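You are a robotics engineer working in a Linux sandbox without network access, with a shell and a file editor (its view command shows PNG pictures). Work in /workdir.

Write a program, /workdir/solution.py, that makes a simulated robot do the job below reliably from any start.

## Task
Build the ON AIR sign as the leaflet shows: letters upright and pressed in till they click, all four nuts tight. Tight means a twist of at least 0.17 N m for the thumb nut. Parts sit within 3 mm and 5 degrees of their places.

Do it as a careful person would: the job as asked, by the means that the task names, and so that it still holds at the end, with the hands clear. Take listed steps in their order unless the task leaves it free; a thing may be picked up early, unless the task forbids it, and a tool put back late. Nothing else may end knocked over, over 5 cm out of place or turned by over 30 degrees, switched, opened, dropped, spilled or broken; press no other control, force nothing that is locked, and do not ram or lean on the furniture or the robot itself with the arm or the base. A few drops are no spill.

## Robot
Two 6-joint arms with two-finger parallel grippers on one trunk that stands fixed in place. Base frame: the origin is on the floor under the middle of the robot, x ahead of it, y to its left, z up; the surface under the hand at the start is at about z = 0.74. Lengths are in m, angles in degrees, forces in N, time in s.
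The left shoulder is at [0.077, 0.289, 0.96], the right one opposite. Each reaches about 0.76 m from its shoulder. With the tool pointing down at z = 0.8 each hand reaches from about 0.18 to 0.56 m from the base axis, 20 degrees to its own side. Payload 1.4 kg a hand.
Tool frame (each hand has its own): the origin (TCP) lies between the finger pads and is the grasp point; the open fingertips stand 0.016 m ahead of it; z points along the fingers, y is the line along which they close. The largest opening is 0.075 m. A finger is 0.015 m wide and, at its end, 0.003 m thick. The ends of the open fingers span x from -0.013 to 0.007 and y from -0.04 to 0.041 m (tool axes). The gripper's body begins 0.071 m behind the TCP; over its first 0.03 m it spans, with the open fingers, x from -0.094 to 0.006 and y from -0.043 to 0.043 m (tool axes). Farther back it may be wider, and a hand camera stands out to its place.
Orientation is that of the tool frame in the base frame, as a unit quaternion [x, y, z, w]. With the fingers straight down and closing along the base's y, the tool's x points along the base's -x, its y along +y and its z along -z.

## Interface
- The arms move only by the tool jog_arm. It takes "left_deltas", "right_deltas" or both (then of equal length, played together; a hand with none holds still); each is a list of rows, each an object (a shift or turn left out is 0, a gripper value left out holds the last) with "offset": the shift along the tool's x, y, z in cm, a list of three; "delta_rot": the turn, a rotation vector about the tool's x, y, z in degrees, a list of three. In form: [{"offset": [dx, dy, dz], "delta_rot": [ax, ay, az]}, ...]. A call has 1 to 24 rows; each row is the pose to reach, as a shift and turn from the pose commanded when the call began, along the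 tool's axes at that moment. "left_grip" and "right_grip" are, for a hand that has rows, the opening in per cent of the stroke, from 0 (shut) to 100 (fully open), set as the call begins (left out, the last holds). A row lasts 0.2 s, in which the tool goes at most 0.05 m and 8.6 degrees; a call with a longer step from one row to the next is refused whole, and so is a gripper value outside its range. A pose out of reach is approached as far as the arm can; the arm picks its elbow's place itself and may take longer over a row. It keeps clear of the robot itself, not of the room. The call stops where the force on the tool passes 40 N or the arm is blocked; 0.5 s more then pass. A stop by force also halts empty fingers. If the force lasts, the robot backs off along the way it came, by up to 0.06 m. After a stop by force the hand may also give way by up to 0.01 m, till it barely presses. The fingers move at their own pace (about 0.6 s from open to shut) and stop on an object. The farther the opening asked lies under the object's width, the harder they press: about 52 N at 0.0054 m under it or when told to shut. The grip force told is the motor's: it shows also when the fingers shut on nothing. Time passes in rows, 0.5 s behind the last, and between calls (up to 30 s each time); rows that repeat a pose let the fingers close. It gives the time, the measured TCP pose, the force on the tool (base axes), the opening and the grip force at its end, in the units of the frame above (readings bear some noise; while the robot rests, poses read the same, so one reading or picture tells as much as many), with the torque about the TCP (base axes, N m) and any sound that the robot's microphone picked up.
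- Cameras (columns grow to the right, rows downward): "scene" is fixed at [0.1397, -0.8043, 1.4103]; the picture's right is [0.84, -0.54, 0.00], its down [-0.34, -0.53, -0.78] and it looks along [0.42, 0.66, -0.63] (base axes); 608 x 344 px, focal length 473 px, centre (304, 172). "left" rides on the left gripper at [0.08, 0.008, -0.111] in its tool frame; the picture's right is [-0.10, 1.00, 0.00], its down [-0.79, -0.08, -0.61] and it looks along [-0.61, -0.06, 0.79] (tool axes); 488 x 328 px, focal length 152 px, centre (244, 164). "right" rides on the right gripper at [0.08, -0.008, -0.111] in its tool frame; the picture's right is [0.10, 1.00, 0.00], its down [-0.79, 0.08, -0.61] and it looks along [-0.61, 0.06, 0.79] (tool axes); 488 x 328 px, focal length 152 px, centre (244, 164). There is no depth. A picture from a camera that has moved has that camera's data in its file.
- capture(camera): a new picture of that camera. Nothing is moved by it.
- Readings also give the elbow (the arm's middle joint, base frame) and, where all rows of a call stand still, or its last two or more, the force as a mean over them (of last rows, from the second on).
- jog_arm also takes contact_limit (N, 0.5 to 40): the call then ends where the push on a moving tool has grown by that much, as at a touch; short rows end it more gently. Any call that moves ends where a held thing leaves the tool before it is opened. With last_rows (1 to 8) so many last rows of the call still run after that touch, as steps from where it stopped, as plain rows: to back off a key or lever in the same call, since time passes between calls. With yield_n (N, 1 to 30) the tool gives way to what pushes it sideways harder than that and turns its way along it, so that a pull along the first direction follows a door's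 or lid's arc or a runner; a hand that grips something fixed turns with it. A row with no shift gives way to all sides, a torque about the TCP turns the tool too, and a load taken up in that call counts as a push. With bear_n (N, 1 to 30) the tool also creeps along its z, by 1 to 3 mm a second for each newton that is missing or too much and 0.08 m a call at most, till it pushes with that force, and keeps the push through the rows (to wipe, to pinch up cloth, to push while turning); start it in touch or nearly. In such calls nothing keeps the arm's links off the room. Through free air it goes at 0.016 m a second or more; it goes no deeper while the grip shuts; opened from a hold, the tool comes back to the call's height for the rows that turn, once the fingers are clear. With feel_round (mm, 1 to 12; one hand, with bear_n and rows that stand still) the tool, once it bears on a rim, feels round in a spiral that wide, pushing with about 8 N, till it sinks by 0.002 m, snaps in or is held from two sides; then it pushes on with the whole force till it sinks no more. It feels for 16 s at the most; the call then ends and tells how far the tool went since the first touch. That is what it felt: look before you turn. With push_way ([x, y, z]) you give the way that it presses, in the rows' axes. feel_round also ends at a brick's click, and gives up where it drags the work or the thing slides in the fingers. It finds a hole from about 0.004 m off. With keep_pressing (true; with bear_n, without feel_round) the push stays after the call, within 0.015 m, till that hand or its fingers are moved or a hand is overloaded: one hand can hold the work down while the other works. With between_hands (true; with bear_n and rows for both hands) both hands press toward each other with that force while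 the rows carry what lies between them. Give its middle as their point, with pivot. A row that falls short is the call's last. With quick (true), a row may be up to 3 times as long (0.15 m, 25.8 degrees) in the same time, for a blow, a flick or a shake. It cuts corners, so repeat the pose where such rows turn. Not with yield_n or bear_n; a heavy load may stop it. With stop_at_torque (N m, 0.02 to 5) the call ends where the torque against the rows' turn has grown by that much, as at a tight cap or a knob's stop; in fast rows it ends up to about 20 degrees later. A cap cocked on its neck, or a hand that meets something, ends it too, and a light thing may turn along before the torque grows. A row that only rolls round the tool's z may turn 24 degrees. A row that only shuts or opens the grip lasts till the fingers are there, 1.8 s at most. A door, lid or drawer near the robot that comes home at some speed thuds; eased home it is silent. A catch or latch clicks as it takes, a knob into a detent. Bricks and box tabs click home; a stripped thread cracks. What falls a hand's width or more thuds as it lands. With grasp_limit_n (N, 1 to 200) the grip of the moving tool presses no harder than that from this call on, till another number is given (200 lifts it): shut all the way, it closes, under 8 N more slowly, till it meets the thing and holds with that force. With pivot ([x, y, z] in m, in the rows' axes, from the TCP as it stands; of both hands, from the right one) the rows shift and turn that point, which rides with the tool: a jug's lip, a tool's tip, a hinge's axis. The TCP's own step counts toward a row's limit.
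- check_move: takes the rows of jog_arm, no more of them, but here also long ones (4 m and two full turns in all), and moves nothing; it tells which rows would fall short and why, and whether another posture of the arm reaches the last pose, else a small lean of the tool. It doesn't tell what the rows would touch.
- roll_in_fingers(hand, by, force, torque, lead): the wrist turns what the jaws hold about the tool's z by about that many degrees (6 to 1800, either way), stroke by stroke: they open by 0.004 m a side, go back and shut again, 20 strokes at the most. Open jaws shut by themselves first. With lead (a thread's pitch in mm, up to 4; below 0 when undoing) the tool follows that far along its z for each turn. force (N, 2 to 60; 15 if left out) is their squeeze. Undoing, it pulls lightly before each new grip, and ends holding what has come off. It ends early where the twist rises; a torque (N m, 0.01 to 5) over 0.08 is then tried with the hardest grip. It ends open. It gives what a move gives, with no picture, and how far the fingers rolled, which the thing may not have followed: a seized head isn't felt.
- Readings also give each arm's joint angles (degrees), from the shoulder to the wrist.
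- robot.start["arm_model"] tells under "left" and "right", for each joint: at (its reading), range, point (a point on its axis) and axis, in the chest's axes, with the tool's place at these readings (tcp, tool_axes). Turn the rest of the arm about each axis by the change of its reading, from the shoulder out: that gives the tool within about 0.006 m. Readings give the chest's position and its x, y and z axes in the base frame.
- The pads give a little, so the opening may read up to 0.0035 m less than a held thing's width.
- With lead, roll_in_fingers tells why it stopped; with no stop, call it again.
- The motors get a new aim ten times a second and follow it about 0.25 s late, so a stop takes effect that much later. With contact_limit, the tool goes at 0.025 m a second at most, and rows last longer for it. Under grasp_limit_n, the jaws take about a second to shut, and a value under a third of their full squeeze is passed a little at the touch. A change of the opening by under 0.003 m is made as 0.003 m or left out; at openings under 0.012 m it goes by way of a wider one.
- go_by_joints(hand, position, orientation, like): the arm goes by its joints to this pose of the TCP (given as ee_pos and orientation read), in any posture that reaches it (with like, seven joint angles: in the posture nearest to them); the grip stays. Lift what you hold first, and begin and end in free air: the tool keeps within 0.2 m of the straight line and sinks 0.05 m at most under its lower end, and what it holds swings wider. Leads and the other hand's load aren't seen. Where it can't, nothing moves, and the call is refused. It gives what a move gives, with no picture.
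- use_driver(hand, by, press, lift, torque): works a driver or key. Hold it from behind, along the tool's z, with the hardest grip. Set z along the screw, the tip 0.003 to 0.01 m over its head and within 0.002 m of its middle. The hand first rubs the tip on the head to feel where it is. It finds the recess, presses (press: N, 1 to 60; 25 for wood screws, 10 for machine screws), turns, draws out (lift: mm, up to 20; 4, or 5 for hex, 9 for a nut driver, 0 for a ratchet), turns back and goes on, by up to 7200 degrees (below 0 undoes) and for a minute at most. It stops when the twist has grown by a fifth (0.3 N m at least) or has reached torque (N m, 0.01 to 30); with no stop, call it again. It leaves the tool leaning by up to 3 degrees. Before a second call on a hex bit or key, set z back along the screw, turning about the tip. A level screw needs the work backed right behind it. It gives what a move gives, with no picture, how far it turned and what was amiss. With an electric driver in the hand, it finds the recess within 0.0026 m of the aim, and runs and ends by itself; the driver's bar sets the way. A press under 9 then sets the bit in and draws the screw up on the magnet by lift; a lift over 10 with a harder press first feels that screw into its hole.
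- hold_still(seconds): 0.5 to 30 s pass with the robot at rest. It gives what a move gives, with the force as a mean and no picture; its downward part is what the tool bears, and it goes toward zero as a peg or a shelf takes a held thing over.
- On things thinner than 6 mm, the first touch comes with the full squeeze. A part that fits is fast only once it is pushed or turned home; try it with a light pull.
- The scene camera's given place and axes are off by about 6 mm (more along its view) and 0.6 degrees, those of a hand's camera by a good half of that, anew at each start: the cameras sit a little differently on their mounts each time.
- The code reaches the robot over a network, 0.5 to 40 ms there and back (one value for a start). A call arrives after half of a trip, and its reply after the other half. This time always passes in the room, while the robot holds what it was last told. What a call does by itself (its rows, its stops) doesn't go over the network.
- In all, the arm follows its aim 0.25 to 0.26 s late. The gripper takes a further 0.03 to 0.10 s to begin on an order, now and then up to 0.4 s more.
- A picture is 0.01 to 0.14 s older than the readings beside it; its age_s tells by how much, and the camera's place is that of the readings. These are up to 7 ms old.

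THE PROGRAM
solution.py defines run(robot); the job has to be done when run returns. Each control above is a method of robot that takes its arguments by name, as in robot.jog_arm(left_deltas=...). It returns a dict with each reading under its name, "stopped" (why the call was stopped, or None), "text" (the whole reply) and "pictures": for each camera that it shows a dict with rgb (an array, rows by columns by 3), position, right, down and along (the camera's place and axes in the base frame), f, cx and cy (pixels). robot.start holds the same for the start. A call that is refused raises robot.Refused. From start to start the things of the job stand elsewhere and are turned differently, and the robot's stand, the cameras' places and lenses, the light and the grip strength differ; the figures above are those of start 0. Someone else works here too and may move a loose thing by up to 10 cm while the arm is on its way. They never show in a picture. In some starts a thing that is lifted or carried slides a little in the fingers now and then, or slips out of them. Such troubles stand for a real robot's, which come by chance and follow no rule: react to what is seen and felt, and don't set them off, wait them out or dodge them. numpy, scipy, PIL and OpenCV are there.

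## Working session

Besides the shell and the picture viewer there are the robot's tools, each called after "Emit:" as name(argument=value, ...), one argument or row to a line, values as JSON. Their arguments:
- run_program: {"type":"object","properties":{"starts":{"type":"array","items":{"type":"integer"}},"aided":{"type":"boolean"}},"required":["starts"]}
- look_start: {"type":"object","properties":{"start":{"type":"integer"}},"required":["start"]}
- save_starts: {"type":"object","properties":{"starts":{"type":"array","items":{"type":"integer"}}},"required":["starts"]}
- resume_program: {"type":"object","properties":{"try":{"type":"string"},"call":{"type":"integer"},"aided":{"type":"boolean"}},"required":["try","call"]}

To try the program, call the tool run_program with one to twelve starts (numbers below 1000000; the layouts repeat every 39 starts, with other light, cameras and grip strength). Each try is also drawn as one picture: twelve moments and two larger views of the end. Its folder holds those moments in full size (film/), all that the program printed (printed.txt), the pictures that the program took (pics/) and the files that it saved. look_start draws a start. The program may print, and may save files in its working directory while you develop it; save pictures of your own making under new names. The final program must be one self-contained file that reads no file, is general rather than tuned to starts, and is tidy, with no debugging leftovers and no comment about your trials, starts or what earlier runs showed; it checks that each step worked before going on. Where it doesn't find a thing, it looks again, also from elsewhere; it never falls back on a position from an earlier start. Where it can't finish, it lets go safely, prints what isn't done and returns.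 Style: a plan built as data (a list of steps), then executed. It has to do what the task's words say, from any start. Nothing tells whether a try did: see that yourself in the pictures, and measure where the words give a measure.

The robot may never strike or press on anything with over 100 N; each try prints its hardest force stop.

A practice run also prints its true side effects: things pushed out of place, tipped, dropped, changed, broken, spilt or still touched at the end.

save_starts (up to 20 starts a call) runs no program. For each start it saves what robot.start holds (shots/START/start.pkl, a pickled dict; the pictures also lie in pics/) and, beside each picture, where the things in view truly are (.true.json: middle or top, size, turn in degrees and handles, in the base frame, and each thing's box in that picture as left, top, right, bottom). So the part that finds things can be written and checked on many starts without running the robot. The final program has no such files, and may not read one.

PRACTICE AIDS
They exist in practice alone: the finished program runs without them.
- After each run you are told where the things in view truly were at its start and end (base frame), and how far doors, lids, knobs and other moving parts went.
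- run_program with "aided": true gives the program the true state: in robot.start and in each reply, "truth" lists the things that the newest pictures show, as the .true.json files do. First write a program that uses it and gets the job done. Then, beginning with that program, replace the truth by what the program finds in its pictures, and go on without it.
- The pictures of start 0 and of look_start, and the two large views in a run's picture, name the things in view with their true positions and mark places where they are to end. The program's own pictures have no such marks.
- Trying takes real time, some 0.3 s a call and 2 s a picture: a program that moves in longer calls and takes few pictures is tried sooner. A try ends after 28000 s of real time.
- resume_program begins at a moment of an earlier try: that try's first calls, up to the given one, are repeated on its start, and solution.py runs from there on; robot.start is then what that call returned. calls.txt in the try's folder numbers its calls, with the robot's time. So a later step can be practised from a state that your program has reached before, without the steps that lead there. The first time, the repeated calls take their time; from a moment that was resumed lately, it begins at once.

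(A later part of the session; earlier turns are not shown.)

```bash
cd /workdir && cat src/c_arm.py src/d_bench.py
```

```text
# ---------------------------------------------------------------------------------------------
# An arm: its true pose, and moves that allow for the friction in its joints
# ---------------------------------------------------------------------------------------------

# How an arm differs from its readings: the joints' offsets, their give per N m of the arm's own weight,
# the slack in the base joint, and the misplacement of the arm's foot and of the tool.
OFFSET, GIVE, SLACK, FOOT, TOOL = slice(0, 6), slice(6, 12), 12, slice(13, 19), slice(19, 25)
FAULT_MEAN = np.r_[np.zeros(6), 0, 0.08, 0.05, 0.8, 0.8, 0, 0.1, 0.01, 0, -0.004, 0, -1.0, 0, np.zeros(6)]
FAULT_SIGMA = np.r_[1, 1, 1, 2.5, 1.5, 2.5, 1e-3, 0.06, 0.06, 0.6, 0.8, 1e-3, 0.06,
                    0.008, 0.008, 0.008, 0.7, 1.0, 0.1, 4e-4, 4e-4, 4e-4, 0.2, 0.2, 0.2]
LAG = np.array([0.11, 0.7, 0.45, 0.38, 0.18, 0.22])
STIFFNESS = np.radians([80.0, 80, 80, 10, 10, 10])
TOUCH_FORCE, FRICTION_FORCE = 2.2, 7.0
GIVE_PER_NEWTON = 0.00011
AIM_SCATTER = 0.00085
ROW_SHIFT, ROW_TURN, ROWS = 0.044, 7.5, 24
SMALL_PART = circle(0.015, 0.01, 4)


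class Setback(Exception):
    """Something went wrong that a fresh try may mend."""


class Arm:
    def __init__(self, robot, name):
        self.robot, self.name, self.side = robot, name, SIDES[name]
        self.fault = FAULT_MEAN.copy()
        self.mount = camera_mount(self.side)
        self.lead = np.zeros(6)
        self.slack = 0.0
        self.load = None
        self.heard_click = False
        self.note(robot.start)

    def hear(self, reply):
        self.heard_click |= any(sound in reply.get("text", "").partition("heard:")[2] for sound in ("snap", "click"))
        return reply

    def note(self, reply):
        """Takes in the readings of a reply."""
        reading = frame(Rotation.from_quat(reply[self.name + "_orientation"]).as_matrix(), reply[self.name + "_ee_pos"])
        self.joints = backward(self.side, reading)
        self.opening = reply[self.name + "_gripper_width"]
        self.force = np.array(reply.get(self.name + "_mean force", reply[self.name + "_wrist_force"]))
        self.twist = reply[self.name + "_ft_torque"][Z]
        self.reply = self.hear(reply)
        return reply

    def true_pose(self, joints, fault=None, slack=None):
        """Where the tool is when the joints read so."""
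        fault = self.fault if fault is None else fault
        bent = joints + fault[OFFSET] + fault[GIVE] * gravity_load(self.side, joints)
        bent[..., 0] -= fault[SLACK] * (self.slack if slack is None else slack)
        foot = shift(*foot_of(self.side))
        return foot @ small_motion(fault[FOOT]) @ inverse(foot) @ forward(self.side, bent)[0] @ small_motion(fault[TOOL])

    @property
    def tool(self):
        return self.true_pose(self.joints)

    def joints_for(self, tool, slack=0.0):
        """The readings at which the tool truly has a pose (or each of several)."""
        foot = shift(*foot_of(self.side))
        ideal = foot @ inverse(foot @ small_motion(self.fault[FOOT])) @ tool @ inverse(small_motion(self.fault[TOOL]))
        bent = backward(self.side, ideal)
        joints = bent - self.fault[OFFSET]
        for _ in range(2):
            joints = bent - self.fault[OFFSET] - self.fault[GIVE] * gravity_load(self.side, joints)
        joints[..., 0] += self.fault[SLACK] * slack
        return joints

    def jacobian(self):
        """The tool's shift and turn (base axes, radians) per radian of each joint."""
        poses = forward(self.side, self.joints + np.vstack([np.zeros(6), 0.01 * np.eye(6)]))[0]
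        turns = Rotation.from_matrix(poses[1:, :3, :3] @ poses[0, :3, :3].T).as_rotvec()
        return np.c_[place_of(poses[1:]) - place_of(poses[0]), turns].T / np.radians(0.01)

    def send(self, aims, opening=None, pace=1.0, rest=1, **options):
        """Moves the joints' aims through these values; tells whether they were all reached."""
        aim, rows = self.joints + self.lead, []
        for target in aims:
            start = rows[-1] if rows else aim
            probe = forward(self.side, np.linspace(start, target, 9))[0]
            steps = as_step(inverse(probe[:-1]) @ probe[1:])
            count = 8 * max(norm(steps[:, :3]).max() / ROW_SHIFT, norm(steps[:, 3:]).max() / ROW_TURN) / pace
            rows += list(np.linspace(start, target, int(count) + 2)[1:])
        rows += [rows[-1]] * rest
        if opening is not None:
            options[self.name + "_grip"] = float(np.clip(100 * opening / STROKE, 0, 100))
        for first in range(0, len(rows), ROWS):
            batch = np.array(rows[first:first + ROWS])
            steps = as_step(inverse(forward(self.side, aim)[0]) @ forward(self.side, batch)[0])
            options[self.name + "_deltas"] = [{"offset": list(100 * s[:3]), "delta_rot": list(s[3:])} for s in steps]
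            reply = self.note(self.robot.jog_arm(**options))
            if reply["stopped"] or "out of reach" in reply["text"]:
                self.lead = np.zeros(6)
                return False
            aim = batch[-1]
        self.lead = aim - self.joints
        return True

    def follow(self, path, trust=1.0, **options):
        """Moves the joints through these readings, each aim leading by what its joint will lag. `trust` is the
        share of the remaining error that is put down to bias, and so is allowed for from now on."""
        last, lead, aims = self.joints, self.lead, []
        for joints in path:
            moves = np.abs(joints - last) > 0.012
            lead = np.where(moves, np.sign(joints - last) * LAG, lead)
            self.slack = np.clip(self.slack + (joints[0] - last[0]) / 0.1, -1, 1) if moves[0] else self.slack
            aims += [last + lead] * bool(not aims and moves.any()) + [np.where(moves, joints, last) + lead]
            last = np.where(moves, joints, last)
        done = self.send(aims, **options)
        self.slack = np.clip(self.slack + (self.joints[0] - last[0]) / 0.1, -1, 1)
        weight = COVER_WEIGHT if self.load and self.load.kind == "cover" else 0
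        if done and abs(self.force[2] + weight) < TOUCH_FORCE and norm(self.force[:2]) < FRICTION_FORCE:
            self.lead += trust * (lead.clip(-LAG, LAG) - self.lead)
        return done

    def line(self, goal, start=None, spacing=0.012):
        """The readings along the straight way to a tool pose."""
        start = self.tool if start is None else start
        step = as_step(inverse(start) @ goal)
        return self.joints_for(between(start, goal, 1 + int(max(norm(step[:3]) / spacing, norm(step[3:]) / 6))), self.slack)

    def glide(self, goal, **options):
        path = self.line(goal)
        if joint_room(path).min() < 0:
            raise Setback("a place is out of reach")
        return self.follow(path, **options)

    def way_up(self, joints, level):
        """The postures from one straight up to a level, drawn in toward the arm's foot as far as its reach demands."""
        tool = self.true_pose(joints)
        inward = (foot_of(self.side) - place_of(tool))[:2]
        for pull in np.arange(0, 0.2, 0.01) if tool[2, 3] < level else ():
            path = self.line(shift(*(pull * inward / norm(inward)), level - tool[2, 3]) @ tool, tool)
            if strain(path[-1]) < np.inf and joint_room(path).min() > 0:
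                return np.vstack([joints, path])
        return joints[None]

    def rise(self, height):
        if height > 0:
            self.follow(self.way_up(self.joints, self.tool[2, 3] + height))

    def miss(self, goal, points=SMALL_PART):
        """How far these points on the tool lie from where a goal has them: sideways, and up or down."""
        errors = carry(self.tool, points) - carry(goal, points)
        return np.array([norm(errors[:, :2]).max(), abs(errors[:, 2].mean())])

    def grip(self, opening, force=200):
        """Opens or shuts the fingers where they are."""
        self.send([self.joints + self.lead], opening, rest=0, grasp_limit_n=force)

    def holds_load(self):
        return max(0.001, self.load.width - 0.006) < self.opening < self.load.width + 0.003

    def give_under(self, force, point):
        """How far beyond the joints their aims must lie for the tool to push so at a point."""
        wrench = np.r_[force, np.cross(point - place_of(self.tool), force)]
        return self.jacobian().T @ wrench / STIFFNESS

    def picture(self):
        picture = self.hear(self.robot.capture(camera=self.name))["pictures"][self.name]
        return View(picture, self.tool @ self.mount, self.tool, self.opening, self.joints, self.slack)

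    def aim_view(self, view):
        """Gives a view of this arm the pose that the calibration now tells."""
        view.tool = self.true_pose(view.joints, slack=view.slack)
        view.camera = view.tool @ self.mount
        return view

    def learn_mount(self, views):
        """Finds the camera's true place on the hand from the fingers in its pictures."""
        covariance = spread(0.003, 0.3)
        for view in views + views[:1]:
            fit = fit_fingers(self.aim_view(view), covariance + spread(3e-4, 0.01))
            if fit.agreed.min() >= 8:
                self.mount = inverse(fit.pose) @ view.camera
                covariance = inverse(inverse(covariance) + fit.information)


class Descent:
    """A way down to a tool pose. It rocks the tool slightly about some of its points, so that shoulder,
    elbow and wrist all keep moving: a joint that barely moves sticks, and spoils the landing."""
    HOP = 0.014
    ROCKS = np.linspace(-2.5, 2.5, 21)

    def __init__(self, arm, goal, points=SMALL_PART):
        self.arm, self.goal, self.points, self.doubt = arm, goal, points, 6.0
        joints = arm.joints_for(goal)
        self.heading = turn(Z, -arm.side * joints[0])
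        slopes = np.array([arm.joints_for(shift(*step) @ goal) - joints for step in -1e-4 * np.eye(3)]) / 1e-4
        top, hop, bottom = (arm.joints_for(self.pose(height, self.ROCKS)) for height in (0.021, self.HOP, -0.013))
        margins = (np.abs(hop - joints)[:, 1:4] / (AIM_SCATTER * norm(slopes.T)[1:4])).min(axis=1)
        merits = np.where(np.minimum(joint_room(top), joint_room(bottom)) > 1, margins.clip(max=5), -9)
        self.rock = self.ROCKS[np.argmax(merits - 0.5 * np.abs(self.ROCKS))]

    def pose(self, height, rock):
        pivot = shift(*carry(self.goal, self.points).mean(axis=0)) @ self.heading
        return shift(z=height) @ pivot @ turn(Y, rock * height / self.HOP) @ inverse(pivot) @ self.goal

    def go(self, height, trust=0.0, **options):
        joints = self.arm.joints_for(self.pose(height, self.rock), self.arm.slack)
        if joint_room(joints) < 0 or not self.arm.follow([joints], trust, **options):
            raise Setback("the arm was stopped on its way down")

    @property
    def borne(self):
        return self.arm.force[2] > TOUCH_FORCE

    @property
    def height(self):
        """How far above the goal the tool is, allowing for its give under a push."""
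        rise = carry(self.arm.tool, self.points) - carry(self.goal, self.points)
        return rise[:, 2].mean() + GIVE_PER_NEWTON * self.arm.force[2]

    def alight(self, tolerance, height=0.0):
        """Hops down to a height until it is met, sideways and vertically; tells whether it was."""
        for attempt in range(8):
            trust = self.doubt / (self.doubt + 1)
            self.doubt = trust + 0.08
            self.go(height + self.HOP)
            self.go(height, trust, pace=0.15, rest=2)
            if (self.arm.miss(self.pose(height, self.rock), self.points) < np.array(tolerance) * (1 + 0.15 * attempt)).all():
                return True
            if self.borne and self.height > height + 0.004:
                break
        return False

    def touch(self, tolerance, enough=-1.0):
        """Goes down until something bears the tool or a height is passed; returns the height reached."""
        if self.alight((tolerance, 0.004), 0.006) or not self.borne:
            for height in (-0.005, -0.009, -0.013):
                self.go(height, pace=0.08, rest=2)
                if self.borne or self.height < enough:
                    break
            else:
                raise Setback("nothing was felt where something should be")
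        return self.height


class Calibration:
    """A Kalman filter over both arms' faults and the case's x, y and yaw, fed with views of the case."""
    JITTER = spread(3e-4, 0.07)

    def __init__(self, arms):
        self.arms = arms
        self.state = np.r_[np.tile(FAULT_MEAN, len(arms)), np.zeros(3)]
        self.covariance = np.diag(np.r_[np.tile(FAULT_SIGMA, len(arms)), 1, 1, 100] ** 2)
        self.probes = np.r_[np.tile(FAULT_SIGMA, len(arms)), 1e-3, 1e-3, 0.1] * 0.01

    @staticmethod
    def case_at(state):
        return shift(*state[-3:-1], TABLE) @ turn(Z, state[-1])

    @property
    def case(self):
        return self.case_at(self.state)

    def fault_of(self, arm, state):
        return state[:-3].reshape(len(self.arms), -1)[self.arms.index(arm)]

    def loosen_case(self, distance, degrees, pose=None):
        """Allows for the case having been moved, to about a pose if one is given."""
        self.covariance[-3:, -3:] += np.diag([distance, distance, degrees]) ** 2
        if pose is not None:
            self.state[-3:] = *place_of(pose)[:2], yaw_of(pose)

    def predict(self, arm, view, state):
        """The case in the tool's frame, its slopes by the state, and its scatter from the arm's jitter."""
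        def seen(at):
            return inverse(arm.true_pose(view.joints, self.fault_of(arm, at), view.slack)) @ self.case_at(at)

        case = seen(state)
        slopes = as_step(inverse(case) @ np.array([seen(state + probe) for probe in np.diag(self.probes)])).T / self.probes
        lever = as_step(inverse(case) @ np.array([small_motion(step) for step in 1e-4 * np.eye(6)]) @ case).T / 1e-4
        return case, slopes, lever @ self.JITTER @ lever.T

    def doubt(self, arm, view):
        """The covariance of the case's pose in a view."""
        _, slopes, jitter = self.predict(arm, view, self.state)
        return slopes @ self.covariance @ slopes.T + jitter

    def update(self, arm, view, fit):
        """Learns from the case as fitted in a view, and brings the view's pose up to date."""
        measured, state = inverse(view.tool) @ fit.pose, self.state
        for _ in range(3):
            case, slopes, jitter = self.predict(arm, view, state)
            scatter = slopes @ self.covariance @ slopes.T + jitter + 2 * inverse(fit.information + 1e-3 * np.eye(6))
            gain = self.covariance @ slopes.T @ inverse(scatter)
            state = self.state + gain @ (as_step(inverse(case) @ measured) + slopes @ (state - self.state))
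        self.state, self.covariance = state, self.covariance - gain @ scatter @ gain.T
        for each in self.arms:
            each.fault = self.fault_of(each, state)
        return arm.aim_view(view).tool @ measured


# ---------------------------------------------------------------------------------------------
# What is known of the table, kept up to date from the pictures
# ---------------------------------------------------------------------------------------------

def shape_of(kind):
    """The corners of a box round a part."""
    if kind in RINGS:
        ring = RINGS[kind]
        return box_corners((-ring.radius, -ring.radius, 0), (ring.radius, ring.radius, ring.height))
    return COVER if kind == "cover" else TILE * (1, 1, 1.35)


def radius_of(kind):
    return RINGS[kind].radius if kind in RINGS else norm(TILE[-1, :2])


BACKDROP = box_corners((0, -1, 0), (0.3, 1, 0.5))


@dataclass(eq=False)
class Part:
    """A part, the sharpness of the view that told its pose, how often it was seen, and whether it has
    landed askew or on something. A fitted part's pose is in the case's frame."""
    kind: str
    pose: np.ndarray
    sharpness: float = 0.0
    sightings: int = 1
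    astray: bool = False


class Bench:
    def __init__(self, arms):
        self.calibration = Calibration(arms)
        self.case = None
        self.stand = None
        self.cover_in_stand = True
        self.cover = None
        self.loose = []
        self.fitted = []
        self.bare = None
        self.depth = 0.0

    @property
    def letters(self):
        return [part.kind for part in self.fitted if part.kind in POCKETS]

    def fitted_at(self, kind, seat):
        return next((part for part in self.fitted if part.kind == kind and flat_gap(part.pose, seat) < 0.01), None)

    def fixtures(self, but=None):
        """Case, studs, fitted parts and stand, each as a pose and the corners of a box."""
        stud = box_corners((-STUD_RADIUS, -STUD_RADIUS, 0), (STUD_RADIUS, STUD_RADIUS, STUD_TOP))
        things = [(self.case, CASE)] + [(self.case @ shift(*xy), stud) for xy in STUDS]
        things += [(self.case @ part.pose, shape_of(part.kind)) for part in self.fitted if part is not but]
        if self.cover is not None and but != "cover":
            things.append((self.case @ self.cover, COVER))
        return things + [(self.stand, STAND)] * (self.stand is not None)

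    def obstacles(self, but=None):
        things = self.fixtures(but) + [(part.pose, shape_of(part.kind)) for part in self.loose if part is not but]
        if self.cover_in_stand and self.stand is not None and but != "cover":
            things.append((self.stand @ COVER_IN_STAND, COVER + 0.004 * np.sign(COVER)))
        return things + [(shift(self.depth + 0.04, 0, TABLE) @ turn(Y, 30), BACKDROP)]

    def room_at(self, spots, but=None):
        """How far spots on the table (x and y) lie from the nearest thing."""
        things = [carry(pose, surface_points(corners, 0.01))[:, :2] for pose, corners in self.obstacles(but)[:-1]]
        return np.minimum(spatial.KDTree(np.vstack(things)).query(spots)[0], self.depth + 0.05 - spots[..., 0])

    def see_case(self, arm, view, hiding=(), cover=None):
        """Fits the case where a view shows enough of it, and returns its pose as that view has it."""
        cover = self.case @ self.cover if cover is None and self.cover is not None else cover
        covered = cover is not None
        others = list(hiding) + [carry(self.case @ part.pose, shape_of(part.kind)) for part in self.fitted if part.kind in RINGS]
        others += [carry(cover, strip) for strip in BORDER if covered]
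        doubt = self.calibration.doubt(arm, view) * 4 + spread((0.002, 0.002, 3e-4), (0.05, 0.05, 0.5))
        reaches = (12, 8, 5, 3, 2, 1.5) if doubt[:3, :3].trace() > 0.008 ** 2 else (5, 3, 2, 1.5)
        fit = fit_case(view, self.calibration.case, doubt, self.letters, others, reaches, covered)
        if fit.seen.sum() < 24 or view.sharpness(place_of(fit.pose)) < 0.15:
            return None
        if min(fit.share(), fit.share(slice(1, None)) if fit.seen[1:].sum() >= 12 else 1) < (0.5 if covered else 0.65):
            fit = find_case(view, 0.1, self.letters) if fit.seen[1:].sum() > 24 else None
            if fit is None:
                return None
        if flat_gap(fit.pose, self.calibration.case) > 0.001 + 2 * np.sqrt(doubt[:2, :2].trace()):
            self.calibration.loosen_case(0.05, 20, fit.pose)
        pose = self.calibration.update(arm, view, fit)
        self.case = self.calibration.case
        return pose

    def see_parts(self, view, hiding=()):
        """Notes the loose parts in a view, and forgets those that it plainly does not show."""
        shapes = list(hiding) + [carry(*thing) for thing in self.fixtures()]
        clear = view.hiding(shapes)
        found = find_tiles(view, [letter for letter in POCKETS if letter not in self.letters], clear)
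        tiles = found + [(part.kind, part.pose) for part in self.loose if part.kind in POCKETS and
                         part.kind not in dict(found)]
        clear_of_tiles = view.hiding(shapes + [carry(pose, TILE) for _, pose in tiles])
        wanted = [kind for kind in RINGS if sum(part.kind == kind for part in self.fitted) < len(STUDS)]
        unseen = [part for part in self.loose if not part.astray]
        for kind in wanted:
            found += find_rings(view, kind, clear_of_tiles, [part.pose for part in unseen if part.kind == kind and part.sightings > 1])
        for kind, pose in found:
            sharpness = view.sharpness(place_of(pose))
            twins = [part for part in unseen if part.kind == kind and flat_gap(part.pose, pose) < 0.016]
            if not twins:
                self.loose.append(Part(kind, pose, sharpness))
                continue
            part = min(twins, key=lambda twin: flat_gap(twin.pose, pose))
            unseen.remove(part)
            part.sightings += 1
            if sharpness > 0.7 * part.sharpness or sharpness > 0.5:
                part.pose, part.sharpness = pose, sharpness
        veiled = shapes + [carry(self.stand @ COVER_IN_STAND, COVER)] * self.cover_in_stand if self.stand is not None else shapes
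        clear = view.hiding(veiled)
        for part in unseen:
            plain = view.sees(view.project(carry(part.pose, shape_of(part.kind))), clear, 8).all()
            if plain and view.sharpness(place_of(part.pose)) > min(0.4, max(0.27, part.sharpness)):
                part.sightings = min(part.sightings - 1, 1) if view.sharpness(place_of(part.pose)) < 0.6 else 0
        self.loose = [part for part in self.loose if part.sightings > 0]
        self.depth = max([self.depth] + [part.pose[0, 3] for part in self.loose if part.sightings > 1])

    def see_studs(self, looks):
        """Brings the rings on the studs in line with what most of these views, each with its case, show."""
        kind, height = ("sleeve", CASE_TOP) if self.cover is None else ("nut", THREAD_START)
        for stud, place in enumerate(STUDS):
            votes, known = [ring_on_stud(kind, stud, *look) for look in looks], self.fitted_at(kind, shift(*place))
            if not known and votes.count(True) > 2 * votes.count(False) + 1:
                self.fitted.append(Part(kind, shift(*place, height)))
            if known and votes.count(False) > 2 * votes.count(True) + 1:
                self.fitted.remove(known)

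    def see_strays(self, views):
        """Notes the parts that are missing from the table and that these views show elsewhere."""
        self.loose = [part for part in self.loose if not part.astray]
        sure = [part.kind for part in self.loose if part.sightings > 1] + self.letters
        strays = {}
        for view in views:
            for kind, pose in find_tiles(view, [letter for letter in POCKETS if letter not in sure], view.gripper, True):
                strays.setdefault(kind, []).append(Part(kind, pose, view.sharpness(place_of(pose)), astray=True))
        strays = [max(parts, key=lambda part: part.sharpness) for parts in strays.values()]
        strays = [part for part in strays if part.pose[2, 3] > TABLE + 0.008]
        self.loose = [part for part in self.loose if part.kind not in [stray.kind for stray in strays]] + strays

    def see_stand(self, views):
        """Fits the cover in its stand, after a search if it is not where it was."""
        for search in (False, True):
            pose = find_stand(views) if search else self.stand
            if pose is None:
                continue
            covariance, agreed, seen = spread((0.012, 3e-4, 0.006), (0.2, 2, 0.1)), 0, 0
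            for view in views:
                hiding = [carry(self.case, CASE), carry(pose, STAND)]
                fit = fit_cover(view, COVER, pose @ COVER_IN_STAND, covariance + spread(3e-4, 0.05), hiding, (5, 3, 2, 1.5))
                if fit.agreed.sum() >= 15 and fit.share() > 0.4:
                    stand = fit.pose @ inverse(COVER_IN_STAND)
                    pose = shift(*place_of(fit.pose)[:2], TABLE) @ turn(Z, yaw_of(stand))
                    covariance = inverse(inverse(covariance) + 0.1 * fit.information)
                    agreed += fit.agreed.sum()
            if agreed >= 25:
                self.stand, self.depth = pose, max(self.depth, carry(pose, COVER)[:, 0].max())
                return True
        return False

    def see_table(self, views):
        """Maps where these views show bare table."""
        plans = [Plan(view, TABLE, 0.005) for view in views]
        bare = np.zeros(plans[0].seen.shape, bool)
        for plan in plans:
            rgb = plan.draw(plan.view.rgb)
            bare |= plan.seen & (rgb.min(axis=2) > 0.62) & (np.ptp(rgb, axis=2) < 0.1)
        room = ndimage.distance_transform_edt(np.pad(bare, 1))[1:-1, 1:-1] * plans[0].cell
        self.bare = plans[0].low + 4 * plans[0].cell * np.argwhere(room[::4, ::4] > 0.04)
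```

```bash
cd /workdir && cat src/e_route.py; sed -n 1,260p src/f_hands.py
```

```text
# ---------------------------------------------------------------------------------------------
# Keeping the arms clear of things, and choosing how to hold a part
# ---------------------------------------------------------------------------------------------

def finger_balls():
    """Balls (x, y, z, radius) over a finger, with y counted outward from its gripping face."""
    balls = []
    for z, back, thickness in ((17, -4, 3), (9, -11, 3.6), (1, -18, 5), (-8, -26, 7.5), (-18, -35, 10),
                               (-30, -47, 15), (-42, -64, 20), (-55, -87, 22)):
        for x in np.linspace(back, 6, min(int((6 - back) / 9) + 2, 8)):
            balls += [(x, y, z, 1.5 + 0.05 * (17 - z)) for y in (0, thickness)]
    return np.array(balls) / 1000


FINGER_BALLS = finger_balls()
HAND_BALLS = np.array([(x, y, z, 12) for x in (-88, -66, -44, -22, 0) for y in (-36, -12, 12, 36) for z in (-76, -94)] +
                      [(-44, 0, z, 36) for z in (-115, -140, -166)] +
                      [(10, 0, -125, 16), (35, 0, -122, 16), (58, 0, -120, 16), (85, 0, -117, 27)]) / 1000
FINGER_FACE = FINGER_BALLS[FINGER_BALLS[:, 1] == 0, :3]
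FINGER_SKIM = 0.003
SLAB = box_corners((-0.2, -0.45, 0.80), (0.17, 0.45, 0.865))


def arm_balls(arm, joints, opening):
    """Balls over the fingers, the hand and the links at each of several postures, as centres and radii."""
    tool = arm.true_pose(joints)
    ideal, links = forward(arm.side, joints)
    shoulder, elbow, pitch, yaw = np.moveaxis(carry(tool @ inverse(ideal), links), 1, 0)
    motor = np.cross(pitch - yaw, turn(Z, -arm.side * joints[:, 0])[:, :3, 1])
    hand = np.vstack([np.c_[on_finger(FINGER_BALLS[:, :3], sign, opening), FINGER_BALLS[:, 3]] for sign in (-1, 1)] + [HAND_BALLS])
    limbs = [yaw - 0.55 * motor] + [pitch + share * (elbow - pitch) for share in (0, 0.2, 0.4, 0.6, 0.8, 1)]
    centres = np.concatenate([carry(tool, hand[:, :3]), np.stack(limbs, axis=1)], axis=1)
    return centres, np.r_[hand[:, 3], np.full(len(limbs), 0.04)], np.linspace(shoulder, elbow, 6, axis=1)


def clearance(arm, joints, opening, obstacles, other, other_joints, load=None):
    """The least gap at each posture between the arm (with the points of its load, in the tool frame) and
    the table, the obstacles and the rest of the robot. Gaps over 0.02 m are not told apart."""
    centres, radii, upper_arm = arm_balls(arm, joints, opening)
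    hand, bulky = radii < 0.04, radii > 0.015
    neighbour, sizes, _ = arm_balls(other, other_joints[None], other.opening)
    neighbour, sizes = neighbour[0, sizes > 0.01], sizes[sizes > 0.01]
    gaps = np.minimum((norm(centres[:, bulky, None] - neighbour) - radii[bulky, None] - sizes).min(axis=(1, 2)) - 0.01,
                      (norm(centres[:, bulky & hand, None] - upper_arm[:, None]).min(axis=2) - radii[bulky & hand]).min(axis=1) - 0.05)
    centres[:, radii < 0.01, 2] += FINGER_SKIM
    if load is not None:
        centres, radii = np.concatenate([centres, carry(arm.true_pose(joints), load)], axis=1), np.r_[radii, np.zeros(len(load))]
    lowest = centres[..., 2] - radii
    gaps = np.minimum(gaps, lowest.min(axis=1) - TABLE).clip(max=0.02)

    def keep_off(corners, rows, columns, local):
        outside = np.maximum(corners[0] - local, local - corners[-1])
        np.minimum.at(gaps, rows, norm(outside.clip(0)) + outside.max(axis=1).clip(max=0) - radii[columns])

    for pose, corners in obstacles:
        low, high = carry(pose, corners).min(axis=0) - 0.02, carry(pose, corners).max(axis=0) + 0.02
        rows, columns = np.nonzero((lowest < high[2]) & (centres[..., 0] + radii > low[0]) & (centres[..., 0] - radii < high[0]))
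        keep_off(corners, rows, columns, carry(inverse(pose), centres[rows, columns]))
    as_read = carry(forward(arm.side, joints)[0] @ inverse(arm.true_pose(joints)), centres)
    rows, columns = np.nonzero(as_read[..., 0] - radii < SLAB[-1, 0] + 0.02)
    keep_off(SLAB, rows, columns, as_read[rows, columns])
    return gaps


def surface_points(corners, spacing=0.012):
    """Points over a box."""
    axes = [np.linspace(a, b, int((b - a) / spacing) + 2) for a, b in zip(corners[0], corners[-1])]
    return np.array(list(itertools.product(*axes)))


def route(arm, goal, gaps_at):
    """The lowest clear way to a posture: up, across and down. None if there is none."""
    best, best_margin = None, -0.008
    clear = arm.tool[2, 3] + 0.02 * (gaps_at(arm.joints[None])[0] < 0.006)
    for level in TABLE + np.array([0.045, 0.065, 0.085, 0.11, 0.135, 0.16, 0.19, 0.22]):
        up, down = arm.way_up(arm.joints, max(level, clear)), arm.way_up(goal, level)[::-1]
        across = np.linspace(up[-1], down[0], 2 + int(np.abs(down[0] - up[-1]).max() / 1.5))
        path = np.vstack([up, across, down])
        places = place_of(forward(arm.side, path)[0])
        gaps, gone = gaps_at(path), np.r_[0, np.cumsum(norm(np.diff(places, axis=0)))]
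        wanted = np.minimum(gaps[0] + 0.2 * (gone - 0.04).clip(0), gaps[-1] + 0.2 * (gone[-1] - gone - 0.04).clip(0))
        margin = (gaps - (wanted - 0.002).clip(max=0.016)).min()
        if margin > best_margin + 0.001:
            best, best_margin = np.vstack([up[2::2], up[-1], down[0], down[::-2][::-1]]), margin
        if margin >= 0:
            break
    return best


@dataclass(frozen=True, eq=False)
class Hold:
    """A way to hold a part: the tool's pose in the part's frame, the part's width between the fingers,
    the tool's pitch, and the height of the fingertips above the part's foot."""
    pose: np.ndarray
    width: float
    pitch: float
    lift: float


def holds_of(kind):
    lift = {"sleeve": 0.006, "nut": 0.0035}.get(kind, 0.0075)
    sides = [(0, 2 * RINGS[kind].radius)] if kind in RINGS else [(0, 0.052), (180, 0.052), (90, 0.042), (270, 0.042)]
    holds = []
    for (yaw, width), pitch in itertools.product(sides, (0, -5, 5, -10, 10, -17, 17, -25, 25, -33, 33, -40, 40, -47, 47)):
        pose = turn(Z, yaw) @ turn(Y, -pitch) @ DOWN @ shift(z=-0.011)
        holds.append(Hold(shift(z=lift - carry(pose, FINGER_FACE)[:, 2].min()) @ pose, width, pitch, lift))
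    return holds


def presses():
    """Tool poses that put the lowest point of the shut fingertips at the origin."""
    heading, tilt, roll = np.array(list(itertools.product(range(-90, 91, 10), range(0, 66, 7), range(-135, 136, 15)))).T
    poses = (turn(Z, heading) @ turn(Y, -tilt) @ turn(Z, roll) @ DOWN)[(tilt > 0) | (heading == 0)]
    tips = carry(poses, FINGER_FACE[:5])
    weights = special.softmax(-tips[..., 2:] / 0.001, axis=1)
    poses[:, :3, 3] = -(tips * weights).sum(axis=1)
    return poses


PRESSES = presses()
PRESS_TILTS = 180 - lean_of(PRESSES)


def twins_of(kind):
    """The turns that leave a part looking the same."""
    return turn(Z, np.arange(0, 360, 15 if kind in RINGS else 180 if kind in SAME_UPSIDE_DOWN else 360))


# ---------------------------------------------------------------------------------------------
# Looking round, travelling, picking up and putting down
# ---------------------------------------------------------------------------------------------

# Where the left tool goes to look round, as x, y, z, yaw and outward tilt. The first is its place of rest.
LOOKOUTS = [(0.28, 0.42, 0.93, 0, 0), (0.46, 0.44, 0.92, 30, 10), (0.58, 0.32, 0.92, -10, 30),
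            (0.52, 0.10, 0.93, -20, 20), (0.40, 0.10, 0.92, -90, 0), (0.36, 0.08, 0.93, 0, 5)]
PICK_ROOM, RELEASE_ROOM = 0.018, 0.005
HOVER = 0.04
SETTING_PITCH = 17
GRIP_FORCE, DRAG_FORCE = 35, 4.5
NUDGES = np.array([(0, 0), (0, 0), (0, 0), (1, 0), (-1, 0), (0, 1), (0, -1), (1, 0), (-1, 0), (2, 0), (-2, 0),
                   (1, 1), (-1, -1), (1, -1), (-1, 1), (3, 0), (-3, 0)]) / 1000


def lookout_pose(arm, x, y, z, yaw, tilt):
    return shift(x, arm.side * y, z) @ turn(Z, arm.side * yaw) @ turn(Y, -tilt) @ DOWN


def lookout(arm, *place):
    return arm.joints_for(lookout_pose(arm, *place))


@dataclass(eq=False)
class Load:
    """A part in the fingers. Its pose in the tool frame is `pose` as last seen, and `felt` as told by touch."""
    kind: str
    pose: np.ndarray
    width: float
    felt: np.ndarray = None


class Hands:
    def __init__(self, robot):
        self.robot = robot
        self.arms = [Arm(robot, name) for name in SIDES]
        self.bench = Bench(self.arms)
        self.mishaps = []

    def other(self, arm):
        return self.arms[1 - self.arms.index(arm)]

    @property
    def clicked(self):
        """Whether the letter now being fitted has been heard to click home."""
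        return len(self.bench.letters) < len(POCKETS) and any(arm.heard_click for arm in self.arms)

    def survey(self):
        """Looks round with both hands, calibrates the arms on the case and finds everything."""
        bench, views = self.bench, {}
        for arm in self.arms:
            arm.follow([lookout(arm, *LOOKOUTS[0])], opening=STROKE)
        for arm in self.arms:
            views[arm] = []
            for place in LOOKOUTS:
                arm.follow([lookout(arm, *place)])
                views[arm].append(arm.picture())
            arm.learn_mount(views[arm])
            fits = [(find_case(arm.aim_view(view), 1), view) for view in views[arm][3:]]
            if not any(fit for fit, _ in fits):
                raise Setback("the case is not to be seen")
            fit, first = max((pair for pair in fits if pair[0]), key=lambda pair: pair[0].agreed.sum())
            if bench.case is None:
                bench.calibration.loosen_case(0, 0, fit.pose)
            bench.calibration.update(arm, first, fit)
            bench.case = bench.calibration.case
            for view in views[arm][::-1]:
                if view is not first:
                    bench.see_case(arm, arm.aim_view(view))
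            case = bench.case @ turn(Z, 180 * (bench.case[1, 0] * arm.side < 0))
            for reach, yaw, tilt in ((0.04, -60, 10), (0.12, 50, 10), (0.08, 0, 5)):
                x, y, _ = carry(case, (reach, 0, 0))
                for back in np.arange(0, 0.2, 0.02):
                    joints = lookout(arm, x + 0.02 - back, y * arm.side, 0.885, yaw, tilt + 100 * back)
                    if strain(joints) < 3:
                        arm.follow([joints])
                        views[arm].append(arm.picture())
                        bench.see_case(arm, views[arm][-1])
                        break
            arm.follow([lookout(arm, *LOOKOUTS[0])])
        views = [arm.aim_view(view) for arm in self.arms for view in views[arm]]
        bench.see_stand(views)
        bench.see_table(views)
        for view in views:
            bench.see_parts(view)

    def look_round(self):
        """Looks at the case, the stand and the parts afresh, each time from slightly different places."""
        views, random = [], np.random.default_rng(len(self.mishaps))
        for arm in self.arms:
            for place in LOOKOUTS:
                joints = lookout(arm, *(place + random.uniform(-1, 1, 5) * (0.04, 0.05, 0, 25, 5)))
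                clear = strain(joints) < 3 and self.gaps(arm, joints[None], STROKE)[0] > 0.018
                self.travel(arm, joints if clear else lookout(arm, *place))
                views.append((arm, *self.look(arm)))
            self.rest(arm)
        self.bench.see_studs([(view, case) for _, view, case in views])
        views = [arm.aim_view(view) for arm, view, _ in views]
        if self.bench.cover_in_stand:
            self.bench.see_stand(views)
        for view in views:
            self.bench.see_parts(view)
        self.bench.see_strays(views)

    def withdraw(self):
        """Sets down what the hands still hold, and takes them to rest, the upper one first."""
        for arm in sorted(self.arms, key=lambda arm: -arm.tool[2, 3]):
            if arm.load and not arm.holds_load():
                arm.load = None
            if arm.load and self.clicked:
                self.release(arm)
            arm.rise(min(0.04, TABLE + 0.11 - arm.tool[2, 3]))
            if arm.load and arm.load.kind != "cover":
                self.set_aside(arm)
            if not arm.load:
                self.rest(arm)

    def recover(self):
        """Notes where the hands were when something went wrong, frees them and looks round."""
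        self.mishaps += [(arm, arm.tool) for arm in self.arms]
        self.withdraw()
        if not any(arm.load for arm in self.arms):
            self.look_round()

    def salvage(self, part):
        """Takes a stray part by sight alone and stands it on the table."""
        def see_from(arm):
            view = self.look(arm)[0]
            pose = fit_tile(view, part.kind, part.pose, spread(0.008, 8), view.gripper, (3, 2, 1.2, 0.6, 0, 0, 0))
            if pose is None:
                self.bench.loose.remove(part)
                raise Setback(f"the fallen {part.kind} is not where it was")
            part.pose = pose

        see_from(self.watch(carry(part.pose, shape_of(part.kind)), self.arms))
        if part.pose[2, 3] < TABLE + 0.004 and lean_of(part.pose) < 6:
            part.pose, part.astray = shift(*part.pose[:2, 3], TABLE) @ turn(Z, yaw_of(part.pose)), False
            return
        holds = holds_of(part.kind)
        costs = [self.grasp_costs(arm, part.pose, part.kind, holds, PICK_ROOM, part)[0] + [abs(hold.pitch) / 10 for hold in holds]
                 for arm in self.arms]
        arm, hold = self.cheapest(costs, holds, f"the fallen {part.kind} cannot be taken")
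        self.travel(arm, self.hover(arm, self.twin_for(arm, part, hold) @ hold.pose), hold.width + PICK_ROOM)
        see_from(arm)
        pose = self.twin_for(arm, part, hold)
        descent = Descent(arm, pose @ hold.pose)
        descent.alight((0.004, 0.004), 0.008)
        self.take(descent, part, pose, hold)
        self.set_aside(arm)

    def cheapest(self, costs, choices, failure):
        """The arm and the choice with the least cost, of a row of costs for each arm."""
        if not np.isfinite(np.min(costs)):
            raise Setback(failure)
        side, index = np.unravel_index(np.argmin(costs), np.shape(costs))
        return self.arms[side], choices[index]

    def set_aside(self, arm):
        """Puts the held part down on the nearest free spot."""
        load, spots = arm.load, self.bench.bare[self.bench.room_at(self.bench.bare) > 0.045]
        hold = min(holds_of(load.kind), key=lambda hold: np.abs((hold.pose @ load.pose)[:3, :3] - np.eye(3)).sum())
        for spot in spots[np.argsort(norm(spots - arm.tool[:2, 3]))]:
            cost, pose = self.grasp_costs(arm, shift(*spot, TABLE) @ turn(Z, yaw_of(arm.tool @ load.pose)), load.kind, [hold], PICK_ROOM)
            if cost[0] < 3:
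                return self.put_down(arm, pose[0])
        raise Setback(f"there is no room to put the {load.kind} down")

    def gaps(self, arm, joints, opening, but=None):
        """The clearance of an empty hand at some postures, once the other arm has gone to rest."""
        other = self.other(arm)
        return clearance(arm, joints, opening, self.bench.obstacles(but), other, lookout(other, *LOOKOUTS[0]))

    def gaps_now(self, arm, joints):
        """The clearance at some postures with both hands as they are."""
        other = self.other(arm)
        points = arm.load and carry(arm.load.pose, surface_points(shape_of(arm.load.kind)))
        held = [(other.tool @ other.load.pose, shape_of(other.load.kind))] if other.load else []
        return clearance(arm, joints, arm.opening, self.bench.obstacles() + held, other, other.joints, points)

    def travel(self, arm, goal, opening=None):
        """Takes an arm to a posture by a clear way. The other one goes to rest first, unless it holds something."""
        if not self.other(arm).load:
            self.rest(self.other(arm))
        if opening is not None and opening < arm.opening - 0.002:
            arm.grip(opening)
        self.go(arm, goal)
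        if opening is not None and opening > arm.opening + 0.002:
            arm.grip(opening)

    def go(self, arm, goal):
        path = route(arm, goal, lambda joints: self.gaps_now(arm, joints))
        if path is None:
            raise Setback("no clear way")
        if not arm.follow(path):
            raise Setback("the arm was stopped on its way")

    def rest(self, arm):
        goal = lookout(arm, *LOOKOUTS[0])
        if np.abs(arm.joints - goal).max() > 5:
            self.go(arm, goal)

    def viewpoint(self, arm, points):
        """The posture from which an arm's camera shows most of some points, and how well (0 if not at all)."""
        x, y = points[:, :2].mean(axis=0)
        places = itertools.product(x + np.array([-0.12, -0.06, 0, 0.06]), y * arm.side + np.array([-0.05, 0.03, 0.11, 0.19, 0.27]),
                                   (0.86, 0.9, 0.94), range(-90, 91, 30), (0, 15, 30))
        joints = arm.joints_for(np.array([lookout_pose(arm, *place) for place in places]))
        joints = joints[strain(joints) < 2]
        if not len(joints):
            return None, 0.0
        cameras = arm.true_pose(joints) @ arm.mount
        local = carry(inverse(cameras), points)
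        across, down = np.moveaxis(local[..., :2] / np.maximum(local[..., 2:], 1e-3), -1, 0)
        shown = (np.abs(across) < 1.4) & (down > -0.95) & (down < np.where(np.abs(across) > 0.75, 0.35, -0.2))
        quality = shown * np.minimum((place_of(cameras)[:, None] - points)[..., 2] / norm(local) ** 2, 6) / 6
        balls, radii, _ = arm_balls(self.other(arm), self.other(arm).joints[None], self.other(arm).opening)
        best = None, 0.0
        for index in np.argsort(-quality.mean(axis=1)):
            if quality[index].mean() <= best[1]:
                break
            rays = points - place_of(cameras[index])
            offsets = balls[0, radii > 0.004] - place_of(cameras[index])
            shares = np.clip(offsets @ rays.T / norm(rays) ** 2, 0, 1)
            free = (norm(offsets[:, None] - shares[..., None] * rays) > radii[radii > 0.004, None] + 0.005).all(axis=0)
            if (quality[index] * free).mean() > best[1] and self.gaps_now(arm, joints[index, None])[0] > 0.018:
                best = joints[index], (quality[index] * free).mean()
        return best

    def watch(self, points, arms):
        """Sends that one of these arms to look at some points which will see them best, and returns it."""
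        (joints, quality), arm = max(((self.viewpoint(arm, points), arm) for arm in arms), key=lambda pair: pair[0][1])
        if not quality:
            raise Setback("there is no place to look from")
        self.go(arm, joints)
        return arm

    def costs(self, arm, tools, opening, but, tightness):
        """How awkward tool poses are, how tight, and how like those at which something has gone wrong.
        `tightness` gives the least gap, an ample gap, and the cost of having only the least."""
        joints, (least, ample, penalty) = arm.joints_for(tools), tightness
        costs = strain(joints)
        reached = np.isfinite(costs)
        if reached.any():
            gaps = self.gaps(arm, joints[reached], opening, but)
            costs[reached] += np.where(gaps > least, penalty * (ample - gaps).clip(0) / (ample - least), np.inf)
        for tool in (tool for owner, tool in self.mishaps if owner is arm):
            costs += 3 * (norm(tools[..., :2, 3] - tool[:2, 3]) < 0.025) * (norm(tools[..., :3, 1] - tool[:3, 1]) < 0.4)
        return costs

    def press_costs(self, arm, tools, but=None):
        return self.costs(arm, tools, 0, but, (0.003, 0.012, 3.6))

    def grasp_costs(self, arm, pose, kind, holds, room, but=None):
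        """For each hold, the cost of taking it on a part at a pose, and the part's best twin pose for it."""
        twins = pose @ twins_of(kind)
        tools = twins[None] @ np.array([hold.pose for hold in holds])[:, None]
        costs, widths = 0.5 * np.minimum(strain(arm.joints_for(shift(z=0.03) @ tools)), 6), np.array([hold.width for hold in holds])
        for width in set(widths):
```

```bash
cd /workdir && sed -n 260,500p src/f_hands.py
```

```text
        for width in set(widths):
            costs[widths == width] += self.costs(arm, tools[widths == width], width + room, but, (0.001, 0.005, 8))
        return costs.min(axis=1), twins[costs.argmin(axis=1)]

    def twin_for(self, arm, part, hold):
        """That twin of a part's pose on which an arm best takes a hold."""
        cost, twin = self.grasp_costs(arm, part.pose, part.kind, [hold], PICK_ROOM, part)
        if not np.isfinite(cost[0]):
            raise Setback(f"the {part.kind} cannot be taken so")
        return twin[0]

    def hover(self, arm, tool, height=HOVER):
        return arm.way_up(arm.joints_for(tool), tool[2, 3] + height)[-1]

    def look(self, arm):
        """Takes a picture, measures the held part and the case in it, and returns it with the case's pose."""
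        view = arm.picture()
        if arm.load:
            self.gauge(arm, view)
        case = self.bench.see_case(arm, view, self.hiding(arm, view))
        return view, self.bench.case if case is None else case

    @staticmethod
    def hiding(arm, view):
        return [carry(view.tool @ arm.load.pose, shape_of(arm.load.kind))] if arm.load else []

    def gauge(self, arm, view):
        """Measures where the held part sits in the fingers."""
        load = arm.load
        if not arm.holds_load():
            raise Setback(f"the {load.kind} is not in the fingers")
        start, closing = view.tool @ load.felt, np.abs(load.felt[1, :3]) > 0.7
        sigma = np.where(closing, 0.0005, (0.003, 0.003, 0.0003))
        if load.kind in RINGS:
            painting = fit_ring(view, load.kind, start, sigma, view.gripper, -0.001)
            pose = painting and painting.pose
        else:
            pose = fit_tile(view, load.kind, start, spread(sigma, 0.7), np.zeros_like(view.gripper))
        if pose is not None:
            load.pose = inverse(view.tool) @ pose

    def find(self, arm, part, tool_for, opening):
        """Hovers over a part until a picture shows it where it was thought to be; returns that picture."""
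        for _ in range(4):
            self.travel(arm, self.hover(arm, tool_for()), opening)
            before, sightings = part.pose, part.sightings
            view = self.look(arm)[0]
            self.bench.see_parts(view)
            if 0 < part.sightings <= sightings:
                view = self.look(self.watch(carry(part.pose, shape_of(part.kind)), [arm]))[0]
                self.bench.see_parts(view)
                self.travel(arm, self.hover(arm, tool_for()))
            if part.sightings <= min(sightings, 1):
                break
            if flat_gap(before, part.pose) < 0.008:
                return view
        raise Setback(f"the {part.kind} is not where it was")

    def pick(self, arm, part, hold):
        """Takes a loose part up from the table."""
        view = self.find(arm, part, lambda: self.twin_for(arm, part, hold) @ hold.pose, hold.width + PICK_ROOM)
        twins = part.pose @ twins_of(part.kind)
        if part.kind in RINGS:
            twins = shift(*place_of(part.pose)) @ turn(Z, [yaw_of(arm.tool @ inverse(hold.pose))])
        pose = twins[np.argmax(twins[:, :2, 0] @ (arm.tool @ inverse(hold.pose))[:2, 0])]
        descent = Descent(arm, shift(z=-hold.lift) @ pose @ hold.pose)
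        rise = descent.touch(0.004)
        if rise > 0.008:
            raise Setback(f"a finger came down on something beside the {part.kind}")
        sight = carry(pose, (0, 0, shape_of(part.kind)[-1, 2])) - place_of(view.camera)
        self.take(descent, part, shift(*(sight * rise / sight[2])) @ pose, hold)

    def take(self, descent, part, pose, hold):
        """Comes down on a part that is known to have a pose, and shuts the fingers on it."""
        arm, descent.goal = descent.arm, pose @ hold.pose
        if not descent.alight((0.0025, 0.0012)):
            raise Setback("the arm does not come to its place")
        arm.grip(0, GRIP_FORCE)
        self.bench.loose.remove(part)
        felt = frame(inverse(hold.pose)[:3, :3], place_of(inverse(arm.tool) @ pose) * (1, 0, 1))
        arm.load = Load(part.kind, felt, hold.width, felt)
        self.look(arm)

    def release(self, arm, room=RELEASE_ROOM):
        """Opens the fingers and lifts them clear."""
        arm.grip(arm.load.width + room)
        arm.load = None
        arm.rise(0.03)

    def put_down(self, arm, pose):
        """Sets the held part on the table."""
        self.travel(arm, self.hover(arm, pose @ inverse(arm.load.pose), 0.02))
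        self.look(arm)
        Descent(arm, pose @ inverse(arm.load.pose)).touch(0.005)
        lying = arm.tool @ arm.load.pose
        arm.glide(arm.tool)
        self.bench.loose.append(Part(arm.load.kind, shift(*place_of(lying)[:2], TABLE) @ turn(Z, yaw_of(lying)), sightings=2))
        self.release(arm, PICK_ROOM)

    def lower(self, arm, seat, lip):
        """Feels the lip above a seat with the held part set askew, then pecks until the part has gone past it."""
        load = arm.load

        def goal_for(case, offset):
            return case @ shift(z=lip) @ seat @ offset @ inverse(load.pose)

        askew = shift(y=0.005) if load.kind in RINGS else turn(Z, 9)
        self.travel(arm, self.hover(arm, goal_for(self.bench.case, askew), 0.018))
        descent = Descent(arm, goal_for(self.look(arm)[1], askew), carry(load.pose, shape_of(load.kind)[::2] * 0.5))
        level, past = descent.touch(0.002, -0.008), -min(0.55 * lip, 0.006)
        if level < -0.008:
            return
        if abs(level) > 0.0025:
            load.felt, level = inverse(arm.tool) @ shift(z=-level) @ arm.tool @ load.felt, 0.0
        for nudge in NUDGES:
            descent.go(0.012)
            descent.goal = shift(*(arm.tool[:2, :2] @ nudge), level) @ goal_for(self.look(arm)[1], shift())
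            if descent.touch(0.0015, past) < past or self.clicked:
                return
        raise Setback(f"the {load.kind} does not go onto its place")

    def direct_ways(self, part, place, holds):
        """The cheapest way for each arm to take a part to a place, as (cost, arm, hold, the place's twin)."""
        ways = []
        for arm in self.arms:
            costs, twins = self.grasp_costs(arm, place, part.kind, holds, RELEASE_ROOM, part)
            costs = costs + [abs(hold.pitch) / 10 for hold in holds]
            useful = np.flatnonzero(np.isfinite(costs))
            if len(useful):
                costs = costs[useful] + self.grasp_costs(arm, part.pose, part.kind, [holds[i] for i in useful], PICK_ROOM, part)[0]
                best = useful[costs.argmin()]
                ways.append((costs.min(), arm, holds[best], twins[best]))
        return min(ways, key=lambda way: way[0], default=(np.inf, None, None, None))

    def relay_way(self, part, place, holds):
        """The cheapest way to take a part to a free spot from which an arm can take it on to a place."""
        spots = self.bench.bare[self.bench.room_at(self.bench.bare, part) > 0.045]
        giver, taker = (min(self.arms, key=lambda arm: norm((place_of(pose) - foot_of(arm.side))[:2])) for pose in (part.pose, place))
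        reaches = np.array([norm(spots - foot_of(arm.side)[:2]) for arm in (giver, taker)])
        effort = (30 * (reaches - 0.43).clip(0) + 30 * (0.25 - reaches).clip(0)).sum(axis=0) + norm(spots - part.pose[:2, 3]) + norm(spots - place[:2, 3])
        ways = []
        for _ in range(6):
            spot = spots[effort.argmin()]
            effort = effort + 100 * (norm(spots - spot) < 0.05)
            for yaw in (0,) if part.kind in RINGS else range(0, 360, 45):
                pose = shift(*spot, TABLE) @ turn(Z, yaw)
                cost, *way = self.direct_ways(part, pose, holds_of(part.kind))
                if np.isfinite(cost):
                    before, part.pose = part.pose, pose
                    ways.append((cost + min(self.direct_ways(part, place, holds)[0], 50), *way))
                    part.pose = before
            if any(way[0] < 8 for way in ways):
                break
        return min(ways, key=lambda way: way[0], default=(np.inf, None, None, None))

    def drag_way(self, part):
        """How to drag a part under the fingertips toward a spot where it can be pinched: the arm, the tool's
        pose from the pressed point, and the part's shift. None if there is no way."""
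        top = carry(part.pose, (0, 0, shape_of(part.kind)[-1, 2] - 0.002 * (part.kind in POCKETS)))
        shifts = circle(1, 0, 16)[:, None] * np.arange(0, 0.23, 0.015)[:, None]
        room = self.bench.room_at((top + shifts)[..., :2], part) - radius_of(part.kind)
        free = np.logical_and.accumulate(room >= min(room[0, 0], 0.006), axis=1)
        ways = {}
        for arm in self.arms:
            costs = self.press_costs(arm, shift(*top) @ PRESSES, part) + PRESS_TILTS / 30
            usable = np.argsort(costs)[:min(np.isfinite(costs).sum(), 120)]
            for index in usable[::len(usable) // 15 + 1]:
                along_way = np.full(free.shape, np.inf)
                along_way[free] = self.press_costs(arm, np.array([shift(*(top + by)) for by in shifts[free]]) @ PRESSES[index], part)
                along_way = np.maximum.accumulate(along_way, axis=1) + costs[index] + 30 * norm(shifts)
                for spot in map(tuple, np.argwhere(np.isfinite(along_way) & (norm(shifts) > 0.02))):
                    if along_way[spot] < ways.get(spot, (np.inf,))[0]:
                        ways[spot] = along_way[spot], arm, PRESSES[index], shifts[spot]
        ways = [way[1:] for way in sorted(ways.values(), key=lambda way: way[0])]
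        for arm, press, by in ways:
            if self.grasp_costs(arm, shift(*by) @ part.pose, part.kind, holds_of(part.kind), PICK_ROOM + 0.012, part)[0].min() < 3:
                return arm, press, by
        return min(ways, key=lambda way: norm(top + way[2] - foot_of(way[0].side)), default=None)

    def drag(self, part, arm, press, by):
        """Presses the shut fingertips on a part and draws it along the table."""
        point = shift(z=shape_of(part.kind)[-1, 2]) @ shift(*(-0.005 * by / norm(by) * (part.kind in RINGS))) @ press
        self.find(arm, part, lambda: shift(*place_of(part.pose)) @ point, 0.0)
        tool = shift(*place_of(part.pose)) @ point
        depth = Descent(arm, tool).touch(0.0015 if part.kind in RINGS else 0.004) - 0.003
        for share in np.linspace(0, 1, int(norm(by) / 0.02) + 2)[1:]:
            arm.glide(shift(*(share * by[:2]), depth) @ tool, rest=2)
            depth += np.clip((arm.force[2] - DRAG_FORCE) / 2500, -0.002, 0.002)
        part.pose, part.sharpness = shift(*by) @ part.pose, 0.0
        arm.rise(HOVER)
        self.bench.see_parts(self.look(arm)[0])

    def sure_parts(self, kind):
        """The loose parts of a kind that have been seen twice, after a second look if there are none."""
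        while True:
            parts = [part for part in self.bench.loose if part.kind == kind]
            if not parts:
                raise Setback(f"no {kind} is to be seen")
            if any(part.sightings > 1 for part in parts):
                return [part for part in parts if part.sightings > 1]
            part = max(parts, key=lambda part: part.sharpness)
            self.bench.see_parts(self.look(self.watch(carry(part.pose, shape_of(kind)), self.arms))[0])
            self.bench.loose = [other for other in self.bench.loose if other is not part or part.sightings > 1]

    def fetch(self, kind, seat):
        """Picks a part of a kind up so that it can go onto a seat. Returns the arm and the seat's twin for it."""
        holds = [hold for hold in holds_of(kind) if abs(hold.pitch) <= SETTING_PITCH]
        for _ in range(6):
            for part in [part for part in self.bench.loose if part.kind == kind and part.astray]:
                self.salvage(part)
            place = self.bench.case @ seat
            parts = sorted(self.sure_parts(kind), key=lambda part: flat_gap(part.pose, place))
            (cost, arm, hold, twin), part = min(((self.direct_ways(part, place, holds), part) for part in parts), key=lambda pair: pair[0][0])
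            for other in parts if cost > 9 else ():
                relay_cost, *relay = self.relay_way(other, place, holds)
                if relay_cost + 4 < cost:
                    self.pick(relay[0], other, relay[1])
                    self.put_down(relay[0], relay[2])
                    break
            else:
                if not np.isfinite(cost):
                    way = self.drag_way(part)
                    if way is None:
                        raise Setback(f"no {kind} can be reached")
                    self.drag(part, *way)
                    continue
                twin = inverse(self.bench.case) @ twin
                self.pick(arm, part, hold)
                return arm, twin
        raise Setback(f"the {kind} cannot be brought to its place")
```

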